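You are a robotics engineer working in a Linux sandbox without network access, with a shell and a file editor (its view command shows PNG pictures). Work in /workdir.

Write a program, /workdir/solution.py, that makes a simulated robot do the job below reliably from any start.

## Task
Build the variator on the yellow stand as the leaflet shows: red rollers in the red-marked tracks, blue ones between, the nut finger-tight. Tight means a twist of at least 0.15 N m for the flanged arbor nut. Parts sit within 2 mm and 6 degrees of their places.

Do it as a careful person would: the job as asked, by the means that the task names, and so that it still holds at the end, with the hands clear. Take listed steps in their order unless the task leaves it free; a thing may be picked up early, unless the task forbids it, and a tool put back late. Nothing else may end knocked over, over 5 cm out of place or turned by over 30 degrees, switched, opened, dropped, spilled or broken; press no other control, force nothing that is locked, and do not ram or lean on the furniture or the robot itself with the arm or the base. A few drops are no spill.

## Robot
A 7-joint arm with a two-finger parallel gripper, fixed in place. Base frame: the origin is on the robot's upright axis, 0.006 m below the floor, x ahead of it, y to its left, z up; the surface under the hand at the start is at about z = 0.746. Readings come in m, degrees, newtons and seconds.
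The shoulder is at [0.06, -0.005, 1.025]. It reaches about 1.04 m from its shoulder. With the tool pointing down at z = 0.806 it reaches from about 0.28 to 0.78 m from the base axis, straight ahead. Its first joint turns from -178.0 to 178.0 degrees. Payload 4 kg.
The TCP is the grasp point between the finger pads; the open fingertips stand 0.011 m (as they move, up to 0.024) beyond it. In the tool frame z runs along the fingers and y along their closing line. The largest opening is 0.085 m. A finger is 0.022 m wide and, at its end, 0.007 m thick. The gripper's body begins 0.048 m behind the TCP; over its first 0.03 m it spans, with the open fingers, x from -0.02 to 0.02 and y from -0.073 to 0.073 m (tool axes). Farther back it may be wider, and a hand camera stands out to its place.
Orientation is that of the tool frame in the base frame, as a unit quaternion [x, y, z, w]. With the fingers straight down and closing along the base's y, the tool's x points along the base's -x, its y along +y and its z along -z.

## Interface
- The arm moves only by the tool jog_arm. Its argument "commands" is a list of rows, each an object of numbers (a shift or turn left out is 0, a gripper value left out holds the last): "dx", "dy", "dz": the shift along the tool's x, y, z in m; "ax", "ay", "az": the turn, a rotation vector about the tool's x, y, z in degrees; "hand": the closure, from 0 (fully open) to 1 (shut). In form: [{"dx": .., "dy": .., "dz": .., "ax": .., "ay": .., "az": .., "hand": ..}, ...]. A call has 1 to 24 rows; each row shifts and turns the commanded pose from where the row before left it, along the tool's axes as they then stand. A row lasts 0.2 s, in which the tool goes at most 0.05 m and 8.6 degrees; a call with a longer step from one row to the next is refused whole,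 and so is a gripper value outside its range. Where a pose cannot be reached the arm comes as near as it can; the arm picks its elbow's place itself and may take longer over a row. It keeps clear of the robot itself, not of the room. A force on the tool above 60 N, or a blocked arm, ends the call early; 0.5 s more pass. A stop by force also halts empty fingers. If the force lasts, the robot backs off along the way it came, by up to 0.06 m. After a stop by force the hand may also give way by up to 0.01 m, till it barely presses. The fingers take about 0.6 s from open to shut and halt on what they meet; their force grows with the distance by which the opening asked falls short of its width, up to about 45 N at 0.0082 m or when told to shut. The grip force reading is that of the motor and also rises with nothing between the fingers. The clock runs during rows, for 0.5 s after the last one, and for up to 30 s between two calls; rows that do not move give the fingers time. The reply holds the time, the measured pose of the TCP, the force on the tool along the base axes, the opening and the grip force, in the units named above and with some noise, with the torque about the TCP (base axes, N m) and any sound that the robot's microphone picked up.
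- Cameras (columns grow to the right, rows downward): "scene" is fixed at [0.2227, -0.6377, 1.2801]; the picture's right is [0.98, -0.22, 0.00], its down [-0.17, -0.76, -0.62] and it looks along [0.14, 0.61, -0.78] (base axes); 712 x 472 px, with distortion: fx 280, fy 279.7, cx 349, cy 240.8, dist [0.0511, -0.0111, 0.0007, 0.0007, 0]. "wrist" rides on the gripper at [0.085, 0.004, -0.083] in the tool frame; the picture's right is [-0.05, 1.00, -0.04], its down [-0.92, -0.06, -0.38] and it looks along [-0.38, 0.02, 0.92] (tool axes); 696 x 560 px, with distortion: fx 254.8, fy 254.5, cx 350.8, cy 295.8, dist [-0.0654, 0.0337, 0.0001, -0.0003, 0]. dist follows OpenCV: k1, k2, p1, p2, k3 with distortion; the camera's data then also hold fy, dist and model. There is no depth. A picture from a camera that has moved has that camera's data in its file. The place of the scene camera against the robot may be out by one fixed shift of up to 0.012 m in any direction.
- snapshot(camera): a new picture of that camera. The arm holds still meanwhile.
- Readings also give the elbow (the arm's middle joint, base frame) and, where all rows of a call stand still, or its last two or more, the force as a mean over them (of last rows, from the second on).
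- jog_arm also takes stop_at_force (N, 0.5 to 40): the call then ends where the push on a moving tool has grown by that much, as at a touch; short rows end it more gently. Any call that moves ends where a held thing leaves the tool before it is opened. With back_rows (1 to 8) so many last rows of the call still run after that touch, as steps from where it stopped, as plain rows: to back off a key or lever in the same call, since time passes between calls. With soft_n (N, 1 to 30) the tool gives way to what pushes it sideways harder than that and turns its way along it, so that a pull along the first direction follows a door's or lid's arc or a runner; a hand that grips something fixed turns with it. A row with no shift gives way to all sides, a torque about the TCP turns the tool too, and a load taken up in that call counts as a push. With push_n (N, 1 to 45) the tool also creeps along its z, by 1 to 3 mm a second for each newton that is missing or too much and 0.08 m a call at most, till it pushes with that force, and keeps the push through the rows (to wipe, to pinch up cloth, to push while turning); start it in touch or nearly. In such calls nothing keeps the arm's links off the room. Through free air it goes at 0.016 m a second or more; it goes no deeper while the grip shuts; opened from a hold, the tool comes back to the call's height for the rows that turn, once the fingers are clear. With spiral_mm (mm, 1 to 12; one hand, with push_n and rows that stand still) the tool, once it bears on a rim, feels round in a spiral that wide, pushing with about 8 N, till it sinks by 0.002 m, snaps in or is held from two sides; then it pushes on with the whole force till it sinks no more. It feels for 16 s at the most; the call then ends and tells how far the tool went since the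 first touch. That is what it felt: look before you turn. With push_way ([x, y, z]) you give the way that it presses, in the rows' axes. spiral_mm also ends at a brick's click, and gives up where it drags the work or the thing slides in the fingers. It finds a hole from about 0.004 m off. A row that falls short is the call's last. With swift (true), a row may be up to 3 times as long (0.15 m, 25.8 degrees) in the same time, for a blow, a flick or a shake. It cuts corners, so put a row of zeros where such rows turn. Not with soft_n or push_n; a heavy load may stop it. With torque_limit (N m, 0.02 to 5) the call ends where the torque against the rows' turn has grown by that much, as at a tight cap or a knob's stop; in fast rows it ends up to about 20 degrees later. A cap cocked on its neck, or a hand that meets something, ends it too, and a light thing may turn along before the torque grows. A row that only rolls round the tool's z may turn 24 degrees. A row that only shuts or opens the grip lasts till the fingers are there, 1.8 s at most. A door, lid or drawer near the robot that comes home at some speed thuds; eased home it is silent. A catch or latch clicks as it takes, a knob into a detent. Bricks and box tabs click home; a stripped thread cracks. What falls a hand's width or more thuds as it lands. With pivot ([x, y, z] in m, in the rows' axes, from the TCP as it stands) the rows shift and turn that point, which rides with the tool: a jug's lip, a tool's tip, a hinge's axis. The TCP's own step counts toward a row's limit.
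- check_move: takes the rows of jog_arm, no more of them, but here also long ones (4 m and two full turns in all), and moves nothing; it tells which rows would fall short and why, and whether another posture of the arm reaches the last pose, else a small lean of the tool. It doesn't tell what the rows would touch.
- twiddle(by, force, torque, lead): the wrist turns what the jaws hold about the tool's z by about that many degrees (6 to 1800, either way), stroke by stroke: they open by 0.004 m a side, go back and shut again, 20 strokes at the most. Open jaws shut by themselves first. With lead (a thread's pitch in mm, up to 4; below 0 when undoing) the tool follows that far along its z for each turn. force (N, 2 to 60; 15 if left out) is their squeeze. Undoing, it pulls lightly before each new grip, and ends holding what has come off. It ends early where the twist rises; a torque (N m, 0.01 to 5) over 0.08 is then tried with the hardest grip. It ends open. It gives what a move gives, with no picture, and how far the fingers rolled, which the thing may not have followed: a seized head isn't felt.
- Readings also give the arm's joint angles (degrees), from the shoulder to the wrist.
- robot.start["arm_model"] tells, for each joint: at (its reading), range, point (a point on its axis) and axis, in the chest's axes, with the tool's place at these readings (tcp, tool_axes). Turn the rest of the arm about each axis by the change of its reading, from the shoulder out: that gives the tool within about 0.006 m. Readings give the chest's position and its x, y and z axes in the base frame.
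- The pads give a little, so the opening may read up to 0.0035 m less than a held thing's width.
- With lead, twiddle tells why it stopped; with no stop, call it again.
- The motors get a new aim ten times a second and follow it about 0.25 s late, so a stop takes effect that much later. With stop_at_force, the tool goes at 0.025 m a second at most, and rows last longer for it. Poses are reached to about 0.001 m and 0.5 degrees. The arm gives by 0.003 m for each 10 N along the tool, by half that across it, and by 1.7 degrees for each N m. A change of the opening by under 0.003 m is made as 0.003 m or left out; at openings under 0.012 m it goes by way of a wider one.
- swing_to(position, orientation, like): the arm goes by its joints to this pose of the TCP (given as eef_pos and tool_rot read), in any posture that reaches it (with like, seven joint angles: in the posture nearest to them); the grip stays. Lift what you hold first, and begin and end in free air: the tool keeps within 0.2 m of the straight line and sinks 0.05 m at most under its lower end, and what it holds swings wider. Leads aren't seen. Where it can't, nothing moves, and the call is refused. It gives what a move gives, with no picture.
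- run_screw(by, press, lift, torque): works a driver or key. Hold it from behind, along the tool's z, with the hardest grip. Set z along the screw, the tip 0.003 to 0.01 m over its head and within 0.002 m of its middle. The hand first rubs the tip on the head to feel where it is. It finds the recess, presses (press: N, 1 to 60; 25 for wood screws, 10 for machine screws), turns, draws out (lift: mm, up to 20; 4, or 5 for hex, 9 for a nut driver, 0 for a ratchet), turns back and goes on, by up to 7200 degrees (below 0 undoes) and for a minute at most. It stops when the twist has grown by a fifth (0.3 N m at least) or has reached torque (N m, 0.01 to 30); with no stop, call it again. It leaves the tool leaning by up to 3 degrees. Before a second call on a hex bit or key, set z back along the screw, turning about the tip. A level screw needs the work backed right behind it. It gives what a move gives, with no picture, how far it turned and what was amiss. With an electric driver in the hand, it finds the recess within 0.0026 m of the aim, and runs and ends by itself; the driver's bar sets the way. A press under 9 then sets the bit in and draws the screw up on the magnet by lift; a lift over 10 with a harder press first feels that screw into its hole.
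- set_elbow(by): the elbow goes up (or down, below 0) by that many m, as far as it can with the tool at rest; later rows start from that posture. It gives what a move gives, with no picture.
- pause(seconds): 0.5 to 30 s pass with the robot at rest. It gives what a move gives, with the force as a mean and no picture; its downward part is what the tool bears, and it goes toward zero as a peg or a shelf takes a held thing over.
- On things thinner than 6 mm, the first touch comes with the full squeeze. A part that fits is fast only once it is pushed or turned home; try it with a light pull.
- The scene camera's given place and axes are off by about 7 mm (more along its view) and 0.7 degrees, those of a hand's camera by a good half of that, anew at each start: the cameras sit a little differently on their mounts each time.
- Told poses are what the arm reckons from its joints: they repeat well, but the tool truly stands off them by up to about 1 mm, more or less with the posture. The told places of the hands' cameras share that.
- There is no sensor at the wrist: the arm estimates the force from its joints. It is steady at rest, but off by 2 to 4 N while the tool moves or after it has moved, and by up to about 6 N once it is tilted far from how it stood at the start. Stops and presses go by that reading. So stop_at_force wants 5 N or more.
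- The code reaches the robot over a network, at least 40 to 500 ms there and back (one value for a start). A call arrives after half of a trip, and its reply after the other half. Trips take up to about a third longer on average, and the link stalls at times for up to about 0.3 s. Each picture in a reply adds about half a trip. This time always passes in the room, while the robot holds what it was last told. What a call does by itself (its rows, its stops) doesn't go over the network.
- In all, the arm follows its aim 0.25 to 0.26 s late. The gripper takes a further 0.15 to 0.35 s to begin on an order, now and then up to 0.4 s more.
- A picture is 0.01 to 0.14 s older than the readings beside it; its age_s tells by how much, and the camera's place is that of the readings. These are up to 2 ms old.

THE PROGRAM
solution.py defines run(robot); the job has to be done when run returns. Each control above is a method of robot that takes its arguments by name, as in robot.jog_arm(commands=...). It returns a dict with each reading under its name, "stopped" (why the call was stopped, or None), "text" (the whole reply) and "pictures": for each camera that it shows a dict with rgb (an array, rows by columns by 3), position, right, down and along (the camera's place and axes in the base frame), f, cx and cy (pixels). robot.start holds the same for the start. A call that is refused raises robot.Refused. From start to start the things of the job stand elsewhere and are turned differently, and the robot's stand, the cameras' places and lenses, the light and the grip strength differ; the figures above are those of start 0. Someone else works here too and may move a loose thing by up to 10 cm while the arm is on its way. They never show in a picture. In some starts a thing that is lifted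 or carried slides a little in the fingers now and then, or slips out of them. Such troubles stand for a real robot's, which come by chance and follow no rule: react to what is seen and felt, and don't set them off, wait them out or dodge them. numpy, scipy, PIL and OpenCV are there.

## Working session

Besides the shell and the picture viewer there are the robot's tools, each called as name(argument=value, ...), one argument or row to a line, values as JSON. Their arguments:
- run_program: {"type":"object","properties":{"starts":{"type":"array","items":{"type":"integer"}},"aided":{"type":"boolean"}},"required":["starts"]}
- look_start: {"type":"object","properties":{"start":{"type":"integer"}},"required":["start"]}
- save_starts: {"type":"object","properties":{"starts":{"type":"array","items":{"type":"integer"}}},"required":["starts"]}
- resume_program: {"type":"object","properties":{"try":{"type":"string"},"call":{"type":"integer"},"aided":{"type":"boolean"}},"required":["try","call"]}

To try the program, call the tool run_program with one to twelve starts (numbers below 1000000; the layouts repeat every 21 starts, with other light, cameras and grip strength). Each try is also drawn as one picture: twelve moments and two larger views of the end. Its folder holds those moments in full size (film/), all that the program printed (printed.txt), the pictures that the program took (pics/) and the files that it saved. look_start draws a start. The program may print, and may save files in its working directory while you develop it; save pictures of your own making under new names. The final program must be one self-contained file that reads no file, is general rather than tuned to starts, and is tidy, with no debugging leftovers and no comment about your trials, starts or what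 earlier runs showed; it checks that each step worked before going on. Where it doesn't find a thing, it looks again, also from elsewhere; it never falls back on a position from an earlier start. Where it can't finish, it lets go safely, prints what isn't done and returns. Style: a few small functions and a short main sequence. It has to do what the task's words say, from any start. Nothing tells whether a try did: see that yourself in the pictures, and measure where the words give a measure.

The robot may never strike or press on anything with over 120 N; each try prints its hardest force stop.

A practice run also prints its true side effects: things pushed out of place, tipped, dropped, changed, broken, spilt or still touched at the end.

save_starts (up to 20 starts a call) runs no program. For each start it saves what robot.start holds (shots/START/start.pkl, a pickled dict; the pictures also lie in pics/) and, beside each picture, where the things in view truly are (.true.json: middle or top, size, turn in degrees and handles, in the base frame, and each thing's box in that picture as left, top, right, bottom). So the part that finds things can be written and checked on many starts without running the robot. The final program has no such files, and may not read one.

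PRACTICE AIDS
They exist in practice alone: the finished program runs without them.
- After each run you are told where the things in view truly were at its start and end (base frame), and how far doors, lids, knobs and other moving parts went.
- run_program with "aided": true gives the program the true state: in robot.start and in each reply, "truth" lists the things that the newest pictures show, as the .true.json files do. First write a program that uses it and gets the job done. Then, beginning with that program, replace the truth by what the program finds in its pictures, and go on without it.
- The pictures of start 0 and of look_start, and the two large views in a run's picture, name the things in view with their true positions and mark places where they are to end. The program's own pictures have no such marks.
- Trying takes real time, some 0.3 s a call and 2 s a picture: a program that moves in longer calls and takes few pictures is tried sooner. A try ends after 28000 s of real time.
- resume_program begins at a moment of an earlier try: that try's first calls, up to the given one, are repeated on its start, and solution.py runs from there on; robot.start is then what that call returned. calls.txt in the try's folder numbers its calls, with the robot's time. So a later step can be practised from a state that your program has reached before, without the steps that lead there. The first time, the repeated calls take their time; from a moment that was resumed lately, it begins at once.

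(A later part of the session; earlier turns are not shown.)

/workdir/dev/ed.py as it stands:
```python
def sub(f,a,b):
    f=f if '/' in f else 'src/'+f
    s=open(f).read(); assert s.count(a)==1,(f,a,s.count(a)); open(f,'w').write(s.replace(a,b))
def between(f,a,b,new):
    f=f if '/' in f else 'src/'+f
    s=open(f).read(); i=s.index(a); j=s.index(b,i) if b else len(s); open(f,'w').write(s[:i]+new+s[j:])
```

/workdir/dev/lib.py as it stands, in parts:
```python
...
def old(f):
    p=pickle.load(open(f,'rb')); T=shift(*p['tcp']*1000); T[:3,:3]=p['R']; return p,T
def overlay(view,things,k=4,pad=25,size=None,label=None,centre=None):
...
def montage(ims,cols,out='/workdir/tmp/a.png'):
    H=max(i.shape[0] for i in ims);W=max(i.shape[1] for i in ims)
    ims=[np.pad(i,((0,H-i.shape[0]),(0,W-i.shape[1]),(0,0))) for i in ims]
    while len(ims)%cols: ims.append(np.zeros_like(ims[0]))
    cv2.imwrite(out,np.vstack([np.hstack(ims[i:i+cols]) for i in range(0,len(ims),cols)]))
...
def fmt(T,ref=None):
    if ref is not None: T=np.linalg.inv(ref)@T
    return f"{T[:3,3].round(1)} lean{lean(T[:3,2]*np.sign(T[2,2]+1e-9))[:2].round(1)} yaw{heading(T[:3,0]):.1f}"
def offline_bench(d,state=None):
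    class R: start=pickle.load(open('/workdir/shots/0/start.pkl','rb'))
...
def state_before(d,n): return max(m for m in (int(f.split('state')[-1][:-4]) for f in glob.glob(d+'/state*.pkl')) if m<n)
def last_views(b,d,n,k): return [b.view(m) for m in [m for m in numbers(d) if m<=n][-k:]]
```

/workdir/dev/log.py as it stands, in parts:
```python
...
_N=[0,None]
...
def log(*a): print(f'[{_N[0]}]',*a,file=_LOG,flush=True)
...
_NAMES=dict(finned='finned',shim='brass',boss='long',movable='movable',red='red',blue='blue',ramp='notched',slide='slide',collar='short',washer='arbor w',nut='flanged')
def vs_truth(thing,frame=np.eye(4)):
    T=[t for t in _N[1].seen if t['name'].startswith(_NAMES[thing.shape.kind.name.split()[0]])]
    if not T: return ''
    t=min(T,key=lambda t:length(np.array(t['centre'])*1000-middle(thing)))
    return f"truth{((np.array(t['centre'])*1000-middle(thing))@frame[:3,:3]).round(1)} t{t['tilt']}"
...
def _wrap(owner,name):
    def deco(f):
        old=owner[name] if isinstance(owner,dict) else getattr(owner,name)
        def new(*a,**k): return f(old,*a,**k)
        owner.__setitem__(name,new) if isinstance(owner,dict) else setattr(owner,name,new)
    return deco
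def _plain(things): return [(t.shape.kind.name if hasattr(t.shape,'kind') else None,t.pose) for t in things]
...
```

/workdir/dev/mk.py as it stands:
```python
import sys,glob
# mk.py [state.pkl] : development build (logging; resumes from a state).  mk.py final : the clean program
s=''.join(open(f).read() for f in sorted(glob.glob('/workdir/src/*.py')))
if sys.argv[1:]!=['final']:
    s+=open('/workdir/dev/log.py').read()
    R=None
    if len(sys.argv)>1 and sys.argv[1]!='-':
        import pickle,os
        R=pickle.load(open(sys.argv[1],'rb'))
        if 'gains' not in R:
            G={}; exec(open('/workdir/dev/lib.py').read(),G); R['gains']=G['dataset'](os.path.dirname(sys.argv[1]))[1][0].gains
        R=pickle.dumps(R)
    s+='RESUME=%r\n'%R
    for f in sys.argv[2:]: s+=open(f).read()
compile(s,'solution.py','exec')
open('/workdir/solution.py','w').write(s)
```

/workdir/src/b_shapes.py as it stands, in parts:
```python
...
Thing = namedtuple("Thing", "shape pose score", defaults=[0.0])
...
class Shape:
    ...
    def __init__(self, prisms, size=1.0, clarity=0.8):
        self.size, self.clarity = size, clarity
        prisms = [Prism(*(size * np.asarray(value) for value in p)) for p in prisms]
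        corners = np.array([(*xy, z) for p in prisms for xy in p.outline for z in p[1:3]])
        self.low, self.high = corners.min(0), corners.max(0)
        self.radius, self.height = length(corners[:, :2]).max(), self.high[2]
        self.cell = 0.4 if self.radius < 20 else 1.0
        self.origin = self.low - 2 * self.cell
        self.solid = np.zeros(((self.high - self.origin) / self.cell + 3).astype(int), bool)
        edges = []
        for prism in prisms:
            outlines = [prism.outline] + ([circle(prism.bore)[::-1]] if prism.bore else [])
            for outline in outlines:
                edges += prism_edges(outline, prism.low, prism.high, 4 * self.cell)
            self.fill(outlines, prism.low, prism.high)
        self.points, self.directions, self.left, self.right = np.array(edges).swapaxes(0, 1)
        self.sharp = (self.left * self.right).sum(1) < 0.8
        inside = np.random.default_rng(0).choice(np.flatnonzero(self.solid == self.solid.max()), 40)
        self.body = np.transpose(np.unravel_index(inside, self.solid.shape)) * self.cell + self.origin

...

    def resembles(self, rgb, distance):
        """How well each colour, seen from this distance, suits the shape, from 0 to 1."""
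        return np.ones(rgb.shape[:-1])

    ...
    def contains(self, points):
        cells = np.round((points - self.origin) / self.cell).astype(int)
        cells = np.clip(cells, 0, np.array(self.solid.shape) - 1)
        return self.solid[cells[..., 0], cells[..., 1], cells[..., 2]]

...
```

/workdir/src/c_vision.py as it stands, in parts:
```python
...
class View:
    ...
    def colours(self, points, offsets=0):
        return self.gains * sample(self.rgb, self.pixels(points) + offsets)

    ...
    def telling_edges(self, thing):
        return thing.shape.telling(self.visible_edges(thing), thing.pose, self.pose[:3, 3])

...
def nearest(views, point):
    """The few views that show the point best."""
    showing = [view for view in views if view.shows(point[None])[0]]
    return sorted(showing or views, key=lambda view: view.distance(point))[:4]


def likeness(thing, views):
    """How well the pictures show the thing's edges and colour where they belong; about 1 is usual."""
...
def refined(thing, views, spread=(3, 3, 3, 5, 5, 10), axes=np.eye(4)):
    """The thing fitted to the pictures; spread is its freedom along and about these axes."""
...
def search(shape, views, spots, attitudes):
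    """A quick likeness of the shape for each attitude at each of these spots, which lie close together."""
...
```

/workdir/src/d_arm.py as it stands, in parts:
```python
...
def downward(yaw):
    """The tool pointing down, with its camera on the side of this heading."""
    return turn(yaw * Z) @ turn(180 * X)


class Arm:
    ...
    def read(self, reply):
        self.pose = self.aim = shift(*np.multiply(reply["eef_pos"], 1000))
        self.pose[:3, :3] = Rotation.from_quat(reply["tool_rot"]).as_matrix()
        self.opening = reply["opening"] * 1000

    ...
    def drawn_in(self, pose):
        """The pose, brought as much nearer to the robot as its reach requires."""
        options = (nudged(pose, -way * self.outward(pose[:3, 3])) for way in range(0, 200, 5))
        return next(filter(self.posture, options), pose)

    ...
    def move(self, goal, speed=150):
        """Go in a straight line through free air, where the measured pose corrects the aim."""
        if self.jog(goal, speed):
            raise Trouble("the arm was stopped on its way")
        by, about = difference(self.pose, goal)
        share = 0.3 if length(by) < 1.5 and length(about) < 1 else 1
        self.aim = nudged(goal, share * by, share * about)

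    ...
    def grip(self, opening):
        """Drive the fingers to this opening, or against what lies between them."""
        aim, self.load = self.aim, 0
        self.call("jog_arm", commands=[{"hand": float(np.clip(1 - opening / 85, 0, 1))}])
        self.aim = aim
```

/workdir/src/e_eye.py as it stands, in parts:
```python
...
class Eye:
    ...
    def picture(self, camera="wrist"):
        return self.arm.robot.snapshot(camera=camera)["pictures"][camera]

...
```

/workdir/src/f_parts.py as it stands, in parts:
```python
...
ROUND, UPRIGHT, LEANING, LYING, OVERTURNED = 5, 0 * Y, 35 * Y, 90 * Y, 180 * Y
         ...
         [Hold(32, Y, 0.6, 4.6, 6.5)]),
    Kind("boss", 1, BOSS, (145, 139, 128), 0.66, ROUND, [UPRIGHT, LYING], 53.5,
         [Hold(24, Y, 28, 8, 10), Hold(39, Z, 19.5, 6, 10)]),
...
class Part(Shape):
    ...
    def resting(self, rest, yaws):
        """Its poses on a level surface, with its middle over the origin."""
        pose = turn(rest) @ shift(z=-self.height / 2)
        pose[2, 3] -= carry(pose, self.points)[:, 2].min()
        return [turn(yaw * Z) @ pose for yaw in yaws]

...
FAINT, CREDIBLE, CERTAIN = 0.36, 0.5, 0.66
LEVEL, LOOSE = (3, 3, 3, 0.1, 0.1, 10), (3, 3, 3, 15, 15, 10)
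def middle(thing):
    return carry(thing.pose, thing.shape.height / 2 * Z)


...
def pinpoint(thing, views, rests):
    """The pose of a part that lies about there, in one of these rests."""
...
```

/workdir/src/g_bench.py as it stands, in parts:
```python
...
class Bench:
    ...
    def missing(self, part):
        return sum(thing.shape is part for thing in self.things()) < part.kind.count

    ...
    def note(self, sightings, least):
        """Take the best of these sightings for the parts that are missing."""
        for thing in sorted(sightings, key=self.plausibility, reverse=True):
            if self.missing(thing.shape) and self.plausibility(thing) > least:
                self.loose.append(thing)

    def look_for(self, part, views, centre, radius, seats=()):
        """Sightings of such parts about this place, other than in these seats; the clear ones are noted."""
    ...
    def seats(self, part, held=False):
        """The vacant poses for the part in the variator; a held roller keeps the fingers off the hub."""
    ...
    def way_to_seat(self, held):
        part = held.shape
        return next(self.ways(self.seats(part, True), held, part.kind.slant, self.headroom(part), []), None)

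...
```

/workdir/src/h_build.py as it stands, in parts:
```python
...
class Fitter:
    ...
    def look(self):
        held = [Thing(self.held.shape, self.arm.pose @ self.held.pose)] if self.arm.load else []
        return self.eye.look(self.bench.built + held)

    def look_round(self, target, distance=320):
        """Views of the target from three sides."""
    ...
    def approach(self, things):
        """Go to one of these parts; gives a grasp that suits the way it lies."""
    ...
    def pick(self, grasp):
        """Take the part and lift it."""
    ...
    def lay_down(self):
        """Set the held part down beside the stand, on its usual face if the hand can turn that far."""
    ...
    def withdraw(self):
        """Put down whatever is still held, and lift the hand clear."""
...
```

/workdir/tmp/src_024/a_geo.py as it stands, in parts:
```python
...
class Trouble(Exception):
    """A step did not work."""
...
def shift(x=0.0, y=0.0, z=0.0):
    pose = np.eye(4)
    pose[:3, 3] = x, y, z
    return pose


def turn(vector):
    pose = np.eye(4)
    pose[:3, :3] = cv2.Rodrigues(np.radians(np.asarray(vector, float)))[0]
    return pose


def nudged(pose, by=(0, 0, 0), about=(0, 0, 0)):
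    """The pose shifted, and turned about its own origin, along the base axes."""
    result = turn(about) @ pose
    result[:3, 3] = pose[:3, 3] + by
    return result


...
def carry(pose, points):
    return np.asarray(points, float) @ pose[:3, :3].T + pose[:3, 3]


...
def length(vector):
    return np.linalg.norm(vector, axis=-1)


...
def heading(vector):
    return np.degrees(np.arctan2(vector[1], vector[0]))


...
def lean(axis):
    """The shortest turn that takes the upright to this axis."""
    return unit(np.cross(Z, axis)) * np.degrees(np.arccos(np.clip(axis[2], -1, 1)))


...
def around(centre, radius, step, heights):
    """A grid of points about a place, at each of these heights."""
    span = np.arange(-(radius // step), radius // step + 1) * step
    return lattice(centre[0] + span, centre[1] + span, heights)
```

View /workdir/tmp/a.png

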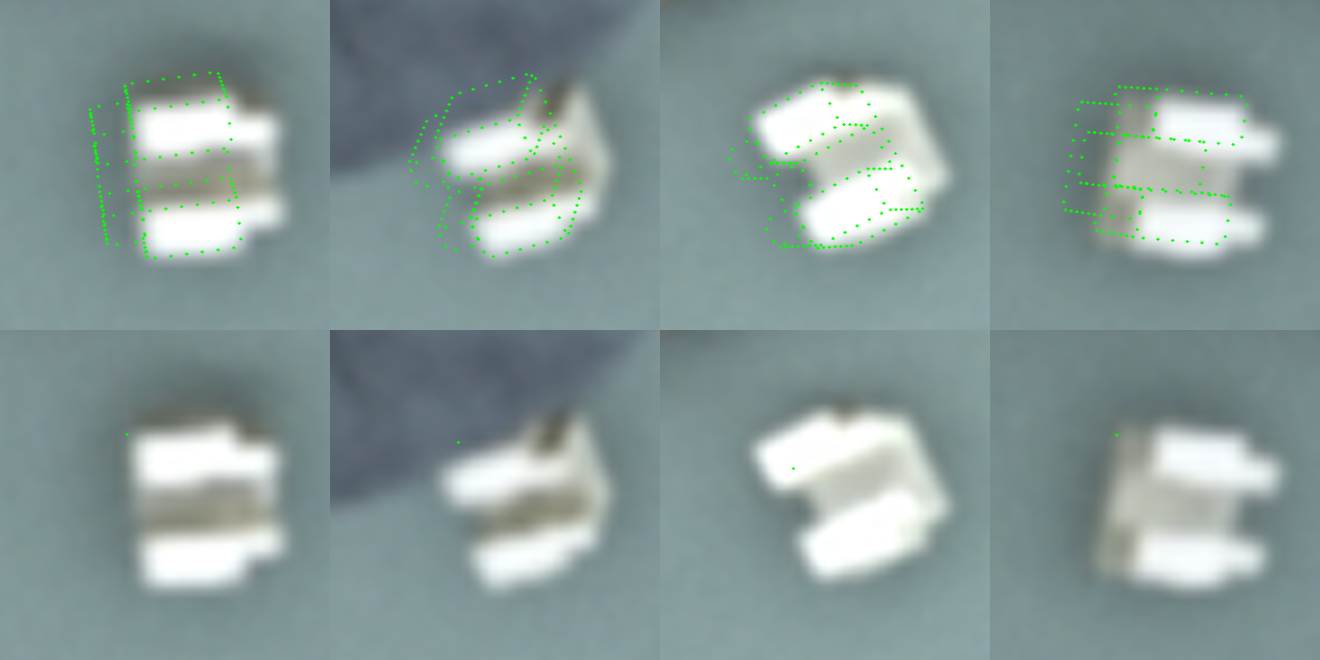

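```bash
cd /workdir && cat > tmp/t11.py <<'E'
exec(open('/workdir/dev/lib.py').read())
d='runs/028_start74'; b=offline_bench(d,state_before(d,736))
ims=[]
p=b.sh['slide guide']
V=last_views(b,d,752,11)
c=np.array([470,-337,b.foot[2]+6.])
V=nearest(V,c)
A=p.resting(-LYING,range(0,360,5))
S=search(p,V,around(c,2,.5,b.foot[2]+np.arange(-1,3)).reshape(-1,3),A).max(1); print(S)
T=max((Thing(p,shift(470,-337,b.foot[2]+.5)@a) for a in p.resting(-LYING,[63,243])),key=lambda t:likeness(t,V))
print(fmt(T.pose),likeness(T,V),[round(likeness(T,[v]),2) for v in V]); R=refined(T,V,LEVEL); print(R.score,fmt(R.pose))
ims=[overlay(v,T,size=330,pad=8) for v in V]
E=[v.telling_edges(T)[0] for v in V]
for v,e in zip(V,E): v.visible_edges=lambda t,e=e:e
ims+=[overlay(v,T,size=330,pad=8) for v in V]
montage(ims,4)
E
python3 tmp/t11.py
```

```text
[-0.07 -0.03 -0.    0.02  0.05  0.07  0.09  0.09  0.06  0.01 -0.06 -0.11 -0.14 -0.12 -0.06  0.    0.09  0.12  0.11  0.07  0.05  0.01 -0.02 -0.05 -0.06 -0.07 -0.1  -0.11 -0.13 -0.16 -0.18 -0.21 -0.22
 -0.23 -0.19 -0.13 -0.05 -0.    0.02  0.01  0.03  0.06  0.06  0.08  0.07 -0.01 -0.09 -0.06 -0.    0.02 -0.02 -0.06  0.03  0.09  0.12  0.09  0.07  0.03  0.02 -0.01 -0.08 -0.12 -0.16 -0.23 -0.27 -0.27
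 -0.23 -0.19 -0.15 -0.1  -0.07 -0.08]
[ 466.9 -343.1  741.2] lean[-80.2  40.9] yaw-117.0 0.5411328163072907 [np.float64(0.31), np.float64(0.37), np.float64(0.91), np.float64(0.35)]
0.5940163211506955 [ 466.1 -342.6  740.5] lean[ 79.5 -42.3] yaw-15.8
```

View /workdir/tmp/a.png

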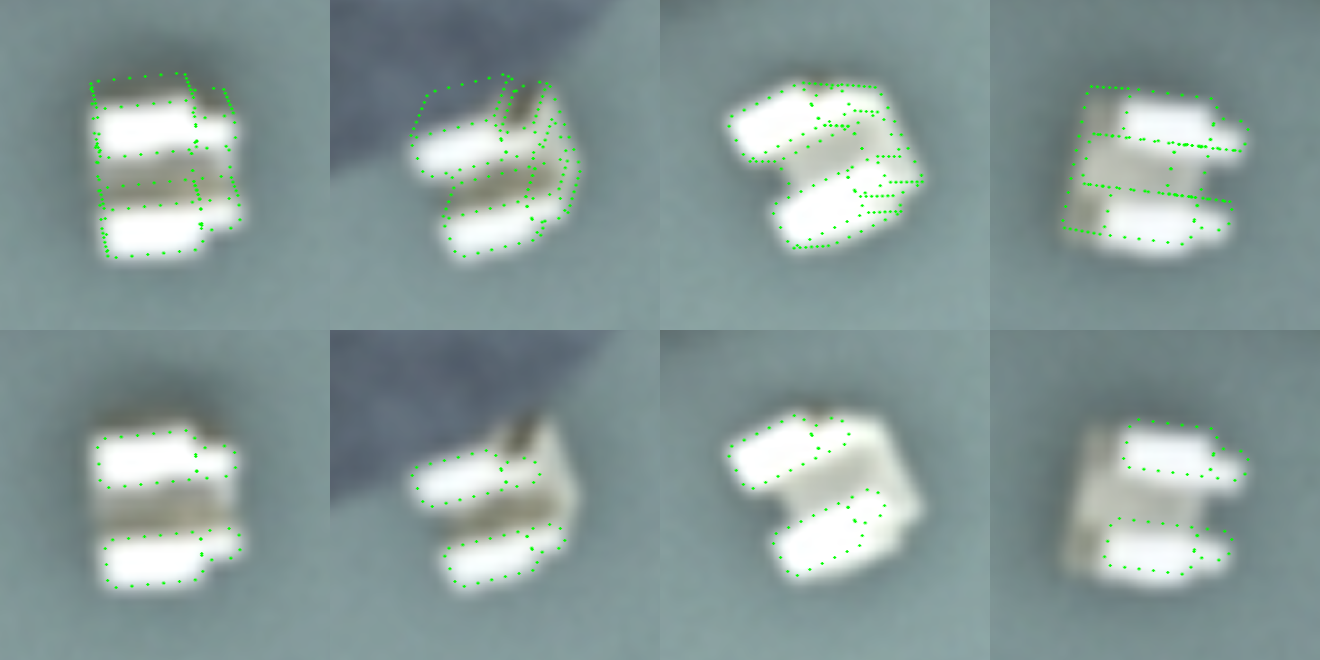

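```bash
cd /workdir && python3 - <<'E'
exec(open('dev/ed.py').read())
sub('b_shapes.py','''        self.points, self.directions, self.left, self.right = np.array(edges).swapaxes(0, 1)
''','''        self.points, self.directions, self.left, self.right = self.without_seams(np.array(edges)).swapaxes(0, 1)
''')
sub('b_shapes.py','''    def resembles(self''','''    def without_seams(self, edges):
        """The edges other than those where two prisms are flush."""
        points, _, left, right = edges.swapaxes(0, 1)
        within, without = (self.contains(points + 2.5 * self.cell * (right + way * left)) for way in (-1, 1))
        return edges[without | ~within]

    def resembles(self''')
E
python3 tmp/t11.py
```

```text
[-0.06 -0.02  0.01  0.02  0.04  0.07  0.12  0.15  0.18  0.16  0.12  0.16  0.15  0.15  0.16  0.18  0.22  0.23  0.19  0.13  0.08  0.04  0.01 -0.02 -0.06 -0.09 -0.1  -0.12 -0.15 -0.17 -0.18 -0.19 -0.19
 -0.19 -0.16 -0.11 -0.06 -0.02  0.02  0.04  0.02  0.08  0.1   0.12  0.11  0.12  0.17  0.24  0.33  0.34  0.28  0.17  0.17  0.14  0.11  0.1   0.06  0.05  0.01 -0.03 -0.07 -0.11 -0.14 -0.19 -0.24 -0.22
 -0.2  -0.16 -0.13 -0.1  -0.07 -0.07]
[ 466.9 -343.1  741.2] lean[-80.2  40.9] yaw-117.0 0.6718821383109893 [np.float64(0.62), np.float64(0.38), np.float64(0.91), np.float64(0.4)]
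0.717454358523708 [ 466.3 -342.7  740.6] lean[ 79.8 -41.6] yaw32.9
```

```bash
cd /workdir && cat > dev/survey_test.py <<'E'
exec(open('/workdir/dev/lib.py').read())
cv2.setNumThreads(1)
NAMES=dict(finned='finned',shim='brass',boss='long',movable='movable',red='red',blue='blue',ramp='notched',slide='slide',collar='short',washer='arbor w',nut='flanged')
D={}
for d in sorted(glob.glob('runs/*')):
    if glob.glob(d+'/cal.pkl') and d>'runs/016': D[int(d.split('start')[1])]=d
for s in sorted(D)[int(sys.argv[1])::int(sys.argv[2])]:
    d=D[s]; t0=time.time(); b=offline_bench(d)
    for part in sorted(b.parts,key=lambda p:-p.radius-p.height): b.note(b.look_for(part,b.views,b.foot,560),CREDIBLE)
    T=[t for v in b.views for t in v.picture.get('truth') or []]; row=[]
    for p in b.parts:
        L=[t for t in b.loose if t.shape is p]; C=[np.array(t['centre'])*1000 for t in T if t['name'].startswith(NAMES[p.kind.name.split()[0]])]
        err=max([min(length(c-middle(t)) for c in C) for t in L]) if C and L else 0
        row.append(f"{min([t.score for t in L] or [0]):.2f}"+('M' if b.missing(p) else '')+(f'!{err:.0f}' if err>4 else ''))
    print(f'{s:3d}',*row,f'{time.time()-t0:.0f}s',flush=True)
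E
(python3 dev/survey_test.py 0 2 > tmp/s0.txt 2>&1 & python3 dev/survey_test.py 1 2 > tmp/s1.txt 2>&1; wait); cat tmp/s0.txt tmp/s1.txt | sort -n
```

```text
Still running in the background as job /tmp/bash_jobs.1000/a38e63d9f8ed (pid 8657).
```

```bash
cd /workdir && sleep 120; cat tmp/s0.txt tmp/s1.txt | sort -n; ls /tmp/bash_jobs.1000/a38e63d9f8ed/
```

```text
  0 0.99 1.09 1.11 1.00 0.78 0.91 1.08 0.90 1.09 1.08 0.98 127s
  1 0.99 1.10 0.80 0.91 0.75 0.94 1.04 0.92 1.05 1.08 0.92 125s
  2 1.07 0.95 1.03 0.95 0.95 0.95 1.03 0.86 0.94 1.06 0.81 108s
  3 1.01 1.14 1.08 1.00 0.96 1.09 0.98 0.87 0.92 1.05 0.99 111s
  4 0.96 0.97 0.89 0.94 0.80 0.99 0.96 0.78 0.84 1.06 0.98 121s
  5 1.06 1.01 1.13 1.06 0.91 0.90 1.18 0.90 1.24 1.03 0.96 99s
  6 1.02 0.99 1.15 1.01 0.76 0.99 1.01 0.95 1.13 1.04 0.92 112s
  7 1.00 0.93 0.99 0.93 0.90 0.91 1.01 0.76 1.07 0.99 0.89 114s
  8 1.04 1.03 1.16 0.99 0.86 1.01 1.14 0.87 1.16 1.10 0.87 117s
  9 0.98 0.66 1.06 0.98 0.75 0.84 1.06 0.87 1.08 0.97 0.72 137s
 10 0.98 1.11 0.75 0.92 0.95 0.86 1.05 0.87 1.14 1.02 1.07 121s
 11 1.00 1.10 0.97 0.86 0.78 0.77 0.91 0.72 0.97 1.08 0.98 121s
 43 1.00 0.77 0.91 0.96 0.90 1.06 1.13 0.82 1.12 1.03 0.94 118s
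 44 1.02 1.09 1.16 1.02 1.02 1.11 1.08 0.95 1.01 1.06 0.95 109s
 45 0.99 1.14 1.05 1.00 0.89 1.01 0.95 0.92 0.83 1.05 1.05 124s
 47 1.02 1.02 1.05 0.99 0.87 0.68 0.95 0.89 1.14 0.87 0.94 122s
 50 1.02 1.11 1.01 1.00 0.80 0.98 1.07 0.86 1.07 1.12 0.96 140s
 51 0.98 1.01 0.97 0.94 0.86 0.79 1.02 0.88 1.09 1.05 0.91 132s
 52 0.99 1.05 0.80 0.98 0.86 0.83 1.01 0.88 1.18 1.03 0.77 135s
 53 0.98 1.03 1.08 0.92 0.85 0.91 1.09 0.75 1.11 1.05 0.98 137s
 65 1.04 0.95 1.02 0.89 0.75 0.72 0.97 0.69 0.87 0.97 0.76 131s
 67 0.98 0.84 1.01 0.92 0.86 1.06 0.98 0.79 0.70 1.00 0.78 130s
 68 0.97 1.06 1.00 0.98 0.83 0.71 0.95 0.82 1.11 1.05 0.84 121s
 69 0.99 1.08 1.11 0.93 0.71 0.90 0.97 0.78 1.20 1.10 0.74 136s
pid
stderr
stdout
waiter
```

```bash
cd /workdir && cat > tmp/t12.py <<'E'
exec(open('/workdir/dev/lib.py').read())
cv2.setNumThreads(1)
for d,n,k,name,c in (('028_start74',654,3,'slide guide',(470,-337)),('028_start74',736,3,'slide guide',(470,-337)),('028_start71',194,3,'boss',(278,-299)),('028_start71',217,11,'boss',(278,-299)),('028_start75',216,3,'boss',(490,-384)),('028_start75',223,3,'boss',(490,-384)),('028_start65',80,3,'finned face',(850,-145))):
    d='runs/'+d; b=offline_bench(d,state_before(d,n)); p=b.sh[name]; V=last_views(b,d,n,k); m=len(b.loose); t0=time.time(); b.blanks=[]
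    S=b.look_for(p,V,np.r_[c,b.foot[2]]+[31,20,0],180,b.seats(p))
    print(d,n,[(round(t.score,2),middle(t).round()) for t in b.loose[m:]],'|',[(round(float(t.score),2),int(length(middle(t)[:2]-c))) for t in sorted(S,key=lambda t:-t.score)[:4]],round(time.time()-t0))
for d,n,name,c in (('028_start71',224,'boss',(278,-299)),('028_start71',232,'boss',(278,-299)),('028_start75',246,'boss',(490,-384)),('028_start75',284,'boss',(490,-384))):
    d='runs/'+d; b=offline_bench(d,state_before(d,n)); p=b.sh[name]; V=last_views(b,d,n,2)
    t=pinpoint(Thing(p,shift(*c,b.foot[2])@p.resting(LYING,[0])[0]),V,p.kind.rests); print(d,n,round(t.score,2),middle(t)-b.foot*Z,[round(likeness(t,[v]),2) for v in V])
E
python3 tmp/t12.py; tail -n 3 tmp/s0.txt tmp/s1.txt
```

```text
runs/028_start74 654 [] | [(0.5, 81), (0.5, 83), (0.49, 82), (0.48, 89)] 89
runs/028_start74 736 [] | [(1.0, 102), (0.87, 55), (0.7, 101), (0.69, 101)] 89
runs/028_start71 194 [] | [(0.58, 176), (0.54, 5), (0.42, 201), (0.41, 205)] 22
runs/028_start71 217 [] | [(0.54, 175), (0.46, 0), (0.42, 212), (0.38, 177)] 31
runs/028_start75 216 [] | [(0.67, 142), (0.6, 2), (0.43, 230), (0.37, 138)] 23
runs/028_start75 223 [] | [(0.47, 145), (0.46, 1)] 23
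runs/028_start65 80 [(np.float64(1.06), array([ 850., -143.,  755.]))] | [(1.06, 1), (0.41, 276)] 3
runs/028_start71 224 0.71 [ 279.52 -298.77   11.68] [np.float64(0.67), np.float64(0.86)]
runs/028_start71 232 0.49 [ 279.6  -302.07   11.2 ] [np.float64(0.57), np.float64(0.48)]
runs/028_start75 246 0.63 [ 489.47 -384.18   11.94] [np.float64(0.58), np.float64(0.81)]
runs/028_start75 284 0.79 [ 491.25 -383.89   10.63] [np.float64(0.96), np.float64(0.74)]
==> tmp/s0.txt <==
 65 1.04 0.95 1.02 0.89 0.75 0.72 0.97 0.69 0.87 0.97 0.76 131s
 68 0.97 1.06 1.00 0.98 0.83 0.71 0.95 0.82 1.11 1.05 0.84 121s
 70 1.02 1.01 1.17 0.95 0.83 0.98 1.03 0.83 0.97 1.03 0.71 190s

==> tmp/s1.txt <==
 67 0.98 0.84 1.01 0.92 0.86 1.06 0.98 0.79 0.70 1.00 0.78 130s
 69 0.99 1.08 1.11 0.93 0.71 0.90 0.97 0.78 1.20 1.10 0.74 136s
 71 1.00 1.00 1.06 0.96 0.91 0.98 0.98 0.91 1.03 1.09 0.82 200s
```

```bash
cd /workdir && cat tmp/s0.txt tmp/s1.txt | sort -n | tail -n 4; cat > tmp/t11.py <<'E'
exec(open('/workdir/dev/lib.py').read())
ims=[]
for d,n,k,name,c in (('028_start71',194,3,'boss',(278,-299)),('028_start71',232,2,'boss',(278,-299)),('028_start75',216,3,'boss',(490,-384)),('028_start75',246,2,'boss',(490,-384))):
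    d='runs/'+d; b=offline_bench(d,state_before(d,n)); p=b.sh[name]; V=last_views(b,d,n,k)
    tr=[t for t in V[-1].picture['truth'] if 'boss' in t['name']][0]; c=np.array(tr['centre'])*1000
    t=max((Thing(p,shift(*c[:2],b.foot[2]+.5)@a) for a in p.resting(LYING,range(0,180,2))),key=lambda t:likeness(t,V)); r=refined(t,V,LEVEL)
    print(d,n,round(likeness(t,V),2),round(r.score,2),middle(r)-c,[(round(float(likeness(t,[v])),2),v.colours(carry(t.pose,p.body)).mean(0).round()) for v in V])
    ims+=[overlay(v,t,size=260,pad=12) for v in V]
montage(ims,5)
E
python3 tmp/t11.py
```

```text
 72 1.01 0.98 0.96 0.96 0.83 0.85 1.08 0.74 1.10 0.90 0.82 163s
 73 0.99 1.05 0.91 0.94 0.96 0.82 1.05 0.84 1.15 0.96 0.91 163s
 74 1.01 0.98 1.12 0.96 0.88 1.01 1.14 0.79 1.19 1.05 0.83 108s
 75 1.05 1.07 1.07 0.96 0.78 0.78 1.02 0.93 0.95 1.10 0.76 129s
runs/028_start71 194 0.57 0.54 [-1.03  0.57 -0.55] [(0.66, array([169., 167., 169.], dtype=float32)), (0.49, array([163., 164., 163.], dtype=float32)), (0.49, array([154., 154., 153.], dtype=float32))]
runs/028_start71 232 0.66 0.63 [ 0.42 -0.74 -1.48] [(0.61, array([154., 153., 151.], dtype=float32)), (0.66, array([162., 159., 157.], dtype=float32))]
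runs/028_start75 216 0.63 0.63 [-1.19 -2.18 -2.69] [(0.58, array([122., 124., 123.], dtype=float32)), (0.62, array([139., 141., 140.], dtype=float32)), (0.6, array([129., 131., 131.], dtype=float32))]
runs/028_start75 246 0.58 0.69 [-0.56 -0.17  0.16] [(0.51, array([113., 114., 111.], dtype=float32)), (0.63, array([119., 121., 120.], dtype=float32))]
```

View /workdir/tmp/a.png

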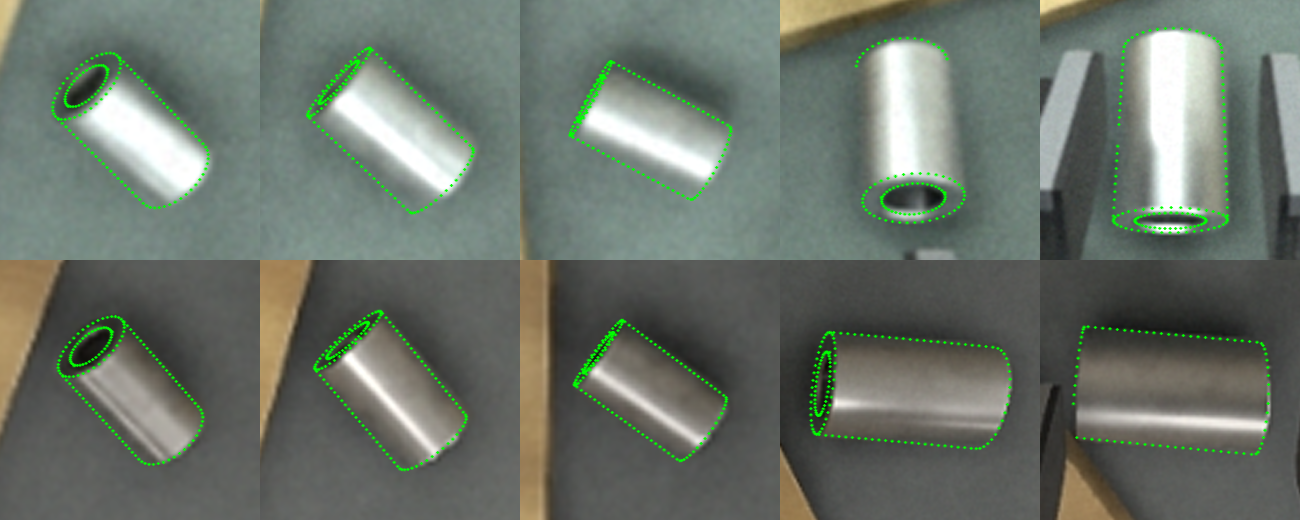

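```bash
cd /workdir && python3 - <<'E'
exec(open('dev/ed.py').read())
sub('b_shapes.py','''        """The edges other than those where two prisms are flush."""''','''        """The edges other than those where one prism stands flush on another."""''')
sub('b_shapes.py','''edges[without | ~within]''','''edges[without | ~within | (right[:, 2] == 0)]''')
sub('f_parts.py','(145, 139, 128), 0.66','(140, 135, 126), 0.56')
E
cat > dev/x_topple.py <<'E'

# drops small parts over and over; finds them by the truth, regrasps them by the real code
@_wrap(Bench,'look_for')
def _(old,self,part,*a):
    return old(self,part,*a)
@_wrap(Fitter,'install')
def _(old,self,part):
    arm,bench=self.arm,self.bench; name=part.kind.name
    if name not in ROUNDS: return
    if bench.face is None:
        face=bench.parts[3]; bench.face=1; bench.red_track=30; bench.built.append(Thing(face,bench.seats(face)[0]))
    rng=np.random.default_rng([int(bench.size*1e5),len(name)])
    others=[t for t in bench.loose if t.shape is part][1:]
    mine=lambda:[t for t in bench.loose if t.shape is part and not any(t is o for o in others)]
    for i in range(ROUNDS[name]+1):
        for j in range(6):
            try:
                log('ATTEMPT',name)
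                _pk.dump(dict(n=_N[0],told=self.eye.told,mount=self.eye.mount,gains=self.eye.gains,foot=bench.foot,size=bench.size,leaflet=bench.leaflet,built=_plain(bench.built[:1]),loose=_plain(bench.loose),bumps=bench.bumps,blanks=bench.blanks,held=None,face=None,red_track=None),open(f'state{_N[0]:03d}.pkl','wb'))
                if arm.load: self.lay_down()
                if not mine():
                    c=np.r_[arm.pose[:2,3],bench.foot[2]]; V=self.look_round(c)
                    T=[t for t in arm.robot.seen if t['name'].startswith(_NAMES[name.split()[0]]) and all(length(np.array(t['centre'])*1000-middle(o))>6 for o in others)]
                    if not T:
                        S=bench.look_for(part,V,c,250)
                        if not mine(): print(name,'lost'); return
                    else:
                        p=np.array(T[0]['centre'])*1000
                        if length((p-c)[:2])>200: V=self.look_round(p)
                        t=pinpoint(Thing(part,shift(*p[:2],T[0]['foot_top_z'][0]*1000)),V,part.kind.rests); bench.loose.append(t)
                        log(' FOUND',f'{t.score:.2f} t{length(lean(t.pose[:3,2])):.0f} away {length((p-c)[:2]):.0f}',vs_truth(t))
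                self.pick(self.approach(mine()))
                if bench.way_to_seat(self.held) is None or abs(arm.load-part.kind.holds[0].width*part.size)>2.5: raise Trouble('regrasp')
                break
            except Trouble as e: log(' TROUBLE',e)
        else:
            print(name,i,'FAILED'); self.withdraw(); return
        self.look(); T=[t for t in arm.robot.seen if t['name'].startswith(_NAMES[name.split()[0]]) and length(np.array(t['centre'])*1000-arm.pose[:3,3])<45]
        print(name,i,'tries',j+1,'tilt',round(length(lean((arm.pose@self.held.pose)[:3,2]))),[t['tilt'] for t in T],flush=True)
        if i==ROUNDS[name]: self.lay_down(); return
        top=nudged(arm.aim,rng.uniform(10,60)*Z); arm.move(top)
        tool=shift(*top[:3,3])@downward(heading(top[:,0]))@turn(rng.uniform(-30,30)*Y)@turn(rng.uniform(-25,25)*X)
        arm.move(arm.drawn_in(tool)); log('FAULT drop'); arm.grip(arm.load+8)
ROUNDS={'slide guide':5,'nut':2,'boss':2,'collar':2}
E
python3 dev/mk.py - dev/x_topple.py; python3 tmp/t11.py | cut -c1-60
```

```text
runs/028_start71 194 0.67 0.64 [-1.03  0.57 -0.55] [(0.78, a
runs/028_start71 232 0.8 0.77 [ 0.49 -0.48 -1.84] [(0.77, ar
runs/028_start75 216 0.74 0.74 [-1.19 -2.18 -2.69] [(0.68, a
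runs/028_start75 246 0.68 0.82 [-0.56 -0.17  0.16] [(0.6, ar
```

run_program(
  starts=[76,77,78,79,80],
  aided=true,
)

```text
start 76: the program ran to its end; ended at 629 s after 372 calls; force stops 0; side effects: none; picture: runs/031_start76/film.png
truly, at the start (base frame, m): finned drive face middle [0.694, -0.225, 0.762], turned 75.0 degrees; brass shim middle [0.236, -0.536, 0.758], turned 55.0 degrees; long sliding boss middle [0.504, -0.221, 0.767], turned -153.0 degrees; movable drive face middle [0.616, -0.324, 0.767], turned 41.0 degrees; red weight roller middle [0.335, -0.65, 0.757], turned -151.0 degrees; blue weight roller middle [0.307, -0.601, 0.757], turned -95.0 degrees; red weight roller middle [0.333, -0.689, 0.757], turned -20.0 degrees; blue weight roller middle [0.279, -0.623, 0.757], turned 46.0 degrees; red weight roller middle [0.277, -0.733, 0.757], turned 57.0 degrees; blue weight roller middle [0.273, -0.675, 0.757], turned 30.0 degrees; notched ramp plate middle [0.591, -0.15, 0.764], turned 24.0 degrees; slide guide middle [0.179, -0.507, 0.747], turned -137.0 degrees; slide guide middle [0.277, -0.507, 0.747], turned 2.0 degrees; slide guide middle [0.398, -0.609, 0.747], turned 35.0 degrees; short spacer collar middle [0.23, -0.626, 0.755], turned -112.0 degrees; arbor washer middle [0.148, -0.628, 0.758], turned 63.0 degrees
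truly, at the end (base frame, m): finned drive face middle [0.694, -0.225, 0.762], turned 75.0 degrees; brass shim middle [0.236, -0.536, 0.758], turned 55.0 degrees; long sliding boss middle [0.37, -0.407, 0.759], turned -167.0 degrees; movable drive face middle [0.616, -0.323, 0.767], turned 41.0 degrees; red weight roller middle [0.335, -0.65, 0.757], turned -151.0 degrees; blue weight roller middle [0.307, -0.601, 0.757], turned -95.0 degrees; red weight roller middle [0.332, -0.689, 0.757], turned -20.0 degrees; blue weight roller middle [0.279, -0.623, 0.757], turned 46.0 degrees; notched ramp plate middle [0.591, -0.15, 0.764], turned 24.0 degrees; slide guide middle [0.179, -0.507, 0.747], turned -137.0 degrees; slide guide middle [0.277, -0.507, 0.747], turned 2.0 degrees; slide guide middle [0.336, -0.494, 0.746], turned -150.0 degrees; short spacer collar middle [0.516, -0.388, 0.746], turned -42.0 degrees; flanged arbor nut middle [0.56, -0.433, 0.747], turned 60.0 degrees; variator arbor middle [0.455, -0.493, 0.797], turned -139.0 degrees; variator leaflet middle [0.669, -0.599, 0.873], turned -129.0 degrees
boss 0 tries 1 tilt 0 [0]
boss 1 tries 1 tilt 0 [0]
boss 2 tries 1 tilt 0 [0]
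slide guide 0 tries 1 tilt 0 [0]
slide guide 1 FAILED
collar 0 tries 1 tilt 0 [0]
collar 1 tries 1 tilt 0 [0]
collar 2 tries 1 tilt 0 [0]
nut 0 tries 1 tilt 0 [0]
nut 1 tries 1 tilt 0 []
nut 2 tries 1 tilt 2 [0]
The variator is built and its nut is tight.

start 77: the program ran to its end; ended at 867 s after 464 calls; force stops 0; side effects: none; picture: runs/031_start77/film.png
truly, at the start (base frame, m): finned drive face middle [0.675, -0.373, 0.752], turned 159.0 degrees; brass shim middle [0.121, -0.519, 0.75], turned 42.0 degrees; long sliding boss middle [0.463, -0.216, 0.759], turned -129.0 degrees; movable drive face middle [0.474, -0.369, 0.759], turned 82.0 degrees; red weight roller middle [0.243, -0.608, 0.749], turned 50.0 degrees; blue weight roller middle [0.154, -0.704, 0.749], turned 120.0 degrees; red weight roller middle [0.174, -0.653, 0.749], turned -70.0 degrees; blue weight roller middle [0.157, -0.587, 0.749], turned 89.0 degrees; red weight roller middle [0.194, -0.607, 0.749], turned 58.0 degrees; blue weight roller middle [0.233, -0.662, 0.749], turned -151.0 degrees; notched ramp plate middle [0.553, -0.209, 0.756], turned -120.0 degrees; slide guide middle [0.144, -0.621, 0.747], turned 178.0 degrees; slide guide middle [0.246, -0.57, 0.739], turned 0.0 degrees; slide guide middle [0.126, -0.48, 0.747], turned -28.0 degrees; short spacer collar middle [0.086, -0.631, 0.746], turned 152.0 degrees; arbor washer middle [0.031, -0.614, 0.75], turned -127.0 degrees
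truly, at the end (base frame, m): 
boss 0 tries 1 tilt 0 [0]
boss 1 tries 1 tilt 0 [0]
boss 2 tries 1 tilt 90 [90]
slide guide 0 tries 1 tilt 0 []
slide guide lost
collar 0 tries 1 tilt 0 []
collar 1 tries 1 tilt 0 []
collar 2 tries 1 tilt 0 []
nut 0 tries 1 tilt 0 []
nut 1 FAILED
The variator is built and its nut is tight.

start 78: the program ran to its end; ended at 786 s after 462 calls; force stops 0; side effects: none; picture: runs/031_start78/film.png
truly, at the start (base frame, m): finned drive face middle [0.603, 0.252, 0.766], turned -173.0 degrees; brass shim middle [0.396, -0.287, 0.762], turned -108.0 degrees; long sliding boss middle [0.361, 0.073, 0.771], turned 122.0 degrees; movable drive face middle [0.536, 0.099, 0.771], turned -5.0 degrees; red weight roller middle [0.524, -0.297, 0.761], turned 69.0 degrees; blue weight roller middle [0.571, -0.362, 0.761], turned 146.0 degrees; red weight roller middle [0.549, -0.404, 0.761], turned 154.0 degrees; blue weight roller middle [0.514, -0.346, 0.761], turned -177.0 degrees; red weight roller middle [0.425, -0.435, 0.761], turned -15.0 degrees; blue weight roller middle [0.483, -0.404, 0.761], turned 67.0 degrees; notched ramp plate middle [0.416, 0.229, 0.768], turned -90.0 degrees; slide guide middle [0.563, -0.33, 0.759], turned 166.0 degrees; slide guide middle [0.58, -0.457, 0.751], turned 102.0 degrees; slide guide middle [0.439, -0.245, 0.751], turned 157.0 degrees; short spacer collar middle [0.489, -0.465, 0.758], turned -6.0 degrees; arbor washer middle [0.366, -0.412, 0.762], turned -112.0 degrees
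truly, at the end (base frame, m): finned drive face middle [0.603, 0.252, 0.766], turned -173.0 degrees; brass shim middle [0.396, -0.286, 0.762], turned -108.0 degrees; long sliding boss middle [0.654, -0.089, 0.756], turned -121.0 degrees; movable drive face middle [0.536, 0.099, 0.771], turned -5.0 degrees; red weight roller middle [0.524, -0.296, 0.761], turned 69.0 degrees; blue weight roller middle [0.571, -0.362, 0.761], turned 145.0 degrees; red weight roller middle [0.549, -0.403, 0.761], turned 154.0 degrees; blue weight roller middle [0.514, -0.346, 0.761], turned -177.0 degrees; red weight roller middle [0.425, -0.434, 0.761], turned -16.0 degrees; blue weight roller middle [0.483, -0.403, 0.761], turned 67.0 degrees; notched ramp plate middle [0.416, 0.229, 0.768], turned -90.0 degrees; slide guide middle [0.564, -0.33, 0.759], turned 166.0 degrees; slide guide middle [0.58, -0.457, 0.751], turned 102.0 degrees; slide guide middle [0.585, -0.027, 0.751], turned 0.0 degrees; short spacer collar middle [0.376, -0.149, 0.75], turned 150.0 degrees; arbor washer middle [0.366, -0.411, 0.762], turned -112.0 degrees
boss 0 tries 1 tilt 0 [0]
boss 1 FAILED
slide guide 0 tries 1 tilt 0 [0]
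slide guide 1 FAILED
collar 0 tries 1 tilt 0 [0]
collar 1 tries 1 tilt 0 [0]
collar 2 tries 1 tilt 0 [180]
nut 0 tries 1 tilt 0 []
nut 1 tries 1 tilt 0 [0]
nut lost
The variator is built and its nut is tight.

start 79: the program ran to its end; ended at 1120 s after 642 calls; force stops 0; side effects: va roller6 on the floor; picture: runs/031_start79/film.png
truly, at the start (base frame, m): finned drive face middle [0.789, -0.234, 0.762], turned 62.0 degrees; brass shim middle [0.277, -0.416, 0.759], turned -120.0 degrees; long sliding boss middle [0.553, -0.105, 0.768], turned -38.0 degrees; movable drive face middle [0.609, -0.229, 0.768], turned 104.0 degrees; red weight roller middle [0.31, -0.54, 0.758], turned -113.0 degrees; blue weight roller middle [0.385, -0.584, 0.758], turned 144.0 degrees; red weight roller middle [0.269, -0.485, 0.758], turned 72.0 degrees; blue weight roller middle [0.302, -0.503, 0.758], turned -98.0 degrees; red weight roller middle [0.335, -0.578, 0.758], turned 42.0 degrees; blue weight roller middle [0.206, -0.45, 0.758], turned 169.0 degrees; notched ramp plate middle [0.688, -0.069, 0.765], turned 54.0 degrees; slide guide middle [0.324, -0.392, 0.748], turned 31.0 degrees; slide guide middle [0.403, -0.501, 0.757], turned 133.0 degrees; slide guide middle [0.379, -0.462, 0.757], turned -31.0 degrees; short spacer collar middle [0.237, -0.466, 0.756], turned 7.0 degrees; arbor washer middle [0.197, -0.518, 0.759], turned -145.0 degrees
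truly, at the end (base frame, m): finned drive face middle [0.789, -0.234, 0.762], turned 62.0 degrees; brass shim middle [0.277, -0.416, 0.759], turned -120.0 degrees; long sliding boss middle [0.45, -0.32, 0.76], turned -87.0 degrees; movable drive face middle [0.609, -0.229, 0.768], turned 104.0 degrees; red weight roller middle [0.31, -0.54, 0.759], turned -113.0 degrees; blue weight roller middle [0.385, -0.585, 0.759], turned 143.0 degrees; red weight roller middle [0.269, -0.485, 0.759], turned 72.0 degrees; blue weight roller middle [0.303, -0.504, 0.759], turned -107.0 degrees; red weight roller middle [0.335, -0.579, 0.759], turned 42.0 degrees; notched ramp plate middle [0.688, -0.069, 0.765], turned 54.0 degrees; slide guide middle [0.324, -0.392, 0.748], turned 31.0 degrees; slide guide middle [0.403, -0.502, 0.757], turned 133.0 degrees; slide guide middle [0.416, -0.405, 0.749], turned 0.0 degrees; short spacer collar middle [0.642, -0.346, 0.747], turned -169.0 degrees; arbor washer middle [0.197, -0.519, 0.759], turned -144.0 degrees; flanged arbor nut middle [0.504, -0.287, 0.748], turned -121.0 degrees
boss 0 tries 1 tilt 0 [0]
boss 1 tries 2 tilt 0 [179]
boss 2 tries 3 tilt 0 [180]
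slide guide 0 tries 1 tilt 0 [0]
slide guide 1 tries 2 tilt 90 [90]
slide guide 2 tries 6 tilt 90 [90]
slide guide 3 tries 1 tilt 90 [90]
slide guide 4 FAILED
collar 0 tries 1 tilt 0 [0]
collar 1 tries 1 tilt 0 [180]
collar 2 tries 1 tilt 0 [0]
nut 0 tries 1 tilt 0 []
nut 1 tries 1 tilt 0 []
nut 2 tries 1 tilt 0 []
The variator is built and its nut is tight.

start 80: the program ran to its end; ended at 810 s after 468 calls; force stops 0; side effects: none; picture: runs/031_start80/film.png
truly, at the start (base frame, m): finned drive face middle [0.691, -0.147, 0.765], turned 36.0 degrees; brass shim middle [0.219, -0.469, 0.762], turned 55.0 degrees; long sliding boss middle [0.423, -0.218, 0.771], turned 31.0 degrees; movable drive face middle [0.54, -0.274, 0.771], turned 116.0 degrees; red weight roller middle [0.341, -0.621, 0.761], turned 162.0 degrees; blue weight roller middle [0.286, -0.503, 0.761], turned 158.0 degrees; red weight roller middle [0.3, -0.63, 0.761], turned -138.0 degrees; blue weight roller middle [0.249, -0.62, 0.761], turned -123.0 degrees; red weight roller middle [0.26, -0.686, 0.761], turned -127.0 degrees; blue weight roller middle [0.295, -0.572, 0.761], turned 57.0 degrees; notched ramp plate middle [0.503, -0.09, 0.768], turned -72.0 degrees; slide guide middle [0.148, -0.594, 0.759], turned -100.0 degrees; slide guide middle [0.331, -0.546, 0.759], turned 148.0 degrees; slide guide middle [0.205, -0.617, 0.759], turned -141.0 degrees; short spacer collar middle [0.155, -0.666, 0.758], turned 20.0 degrees; arbor washer middle [0.117, -0.56, 0.762], turned -127.0 degrees
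truly, at the end (base frame, m): finned drive face middle [0.691, -0.147, 0.765], turned 36.0 degrees; brass shim middle [0.219, -0.469, 0.762], turned 54.0 degrees; long sliding boss middle [0.412, -0.511, 0.763], turned 10.0 degrees; movable drive face middle [0.54, -0.274, 0.771], turned 116.0 degrees; red weight roller middle [0.341, -0.622, 0.761], turned 162.0 degrees; blue weight roller middle [0.285, -0.503, 0.761], turned 157.0 degrees; red weight roller middle [0.3, -0.63, 0.761], turned -138.0 degrees; blue weight roller middle [0.249, -0.62, 0.761], turned -123.0 degrees; red weight roller middle [0.259, -0.686, 0.761], turned -127.0 degrees; blue weight roller middle [0.294, -0.572, 0.761], turned 57.0 degrees; notched ramp plate middle [0.503, -0.09, 0.768], turned -72.0 degrees; slide guide middle [0.149, -0.579, 0.758], turned 81.0 degrees; slide guide middle [0.278, -0.334, 0.75], turned 15.0 degrees; slide guide middle [0.204, -0.617, 0.759], turned -141.0 degrees; short spacer collar middle [0.489, -0.455, 0.749], turned 113.0 degrees; arbor washer middle [0.117, -0.559, 0.762], turned -127.0 degrees
boss 0 tries 1 tilt 0 [0]
boss 1 tries 1 tilt 0 [0]
boss 2 tries 1 tilt 0 [0]
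slide guide 0 tries 1 tilt 0 [0]
slide guide 1 FAILED
collar 0 tries 1 tilt 0 [0]
collar 1 tries 3 tilt 0 [1]
collar 2 tries 1 tilt 0 [0]
nut 0 tries 1 tilt 0 []
nut 1 tries 3 tilt 0 []
nut 2 tries 1 tilt 0 []
The variator is built and its nut is tight.
```

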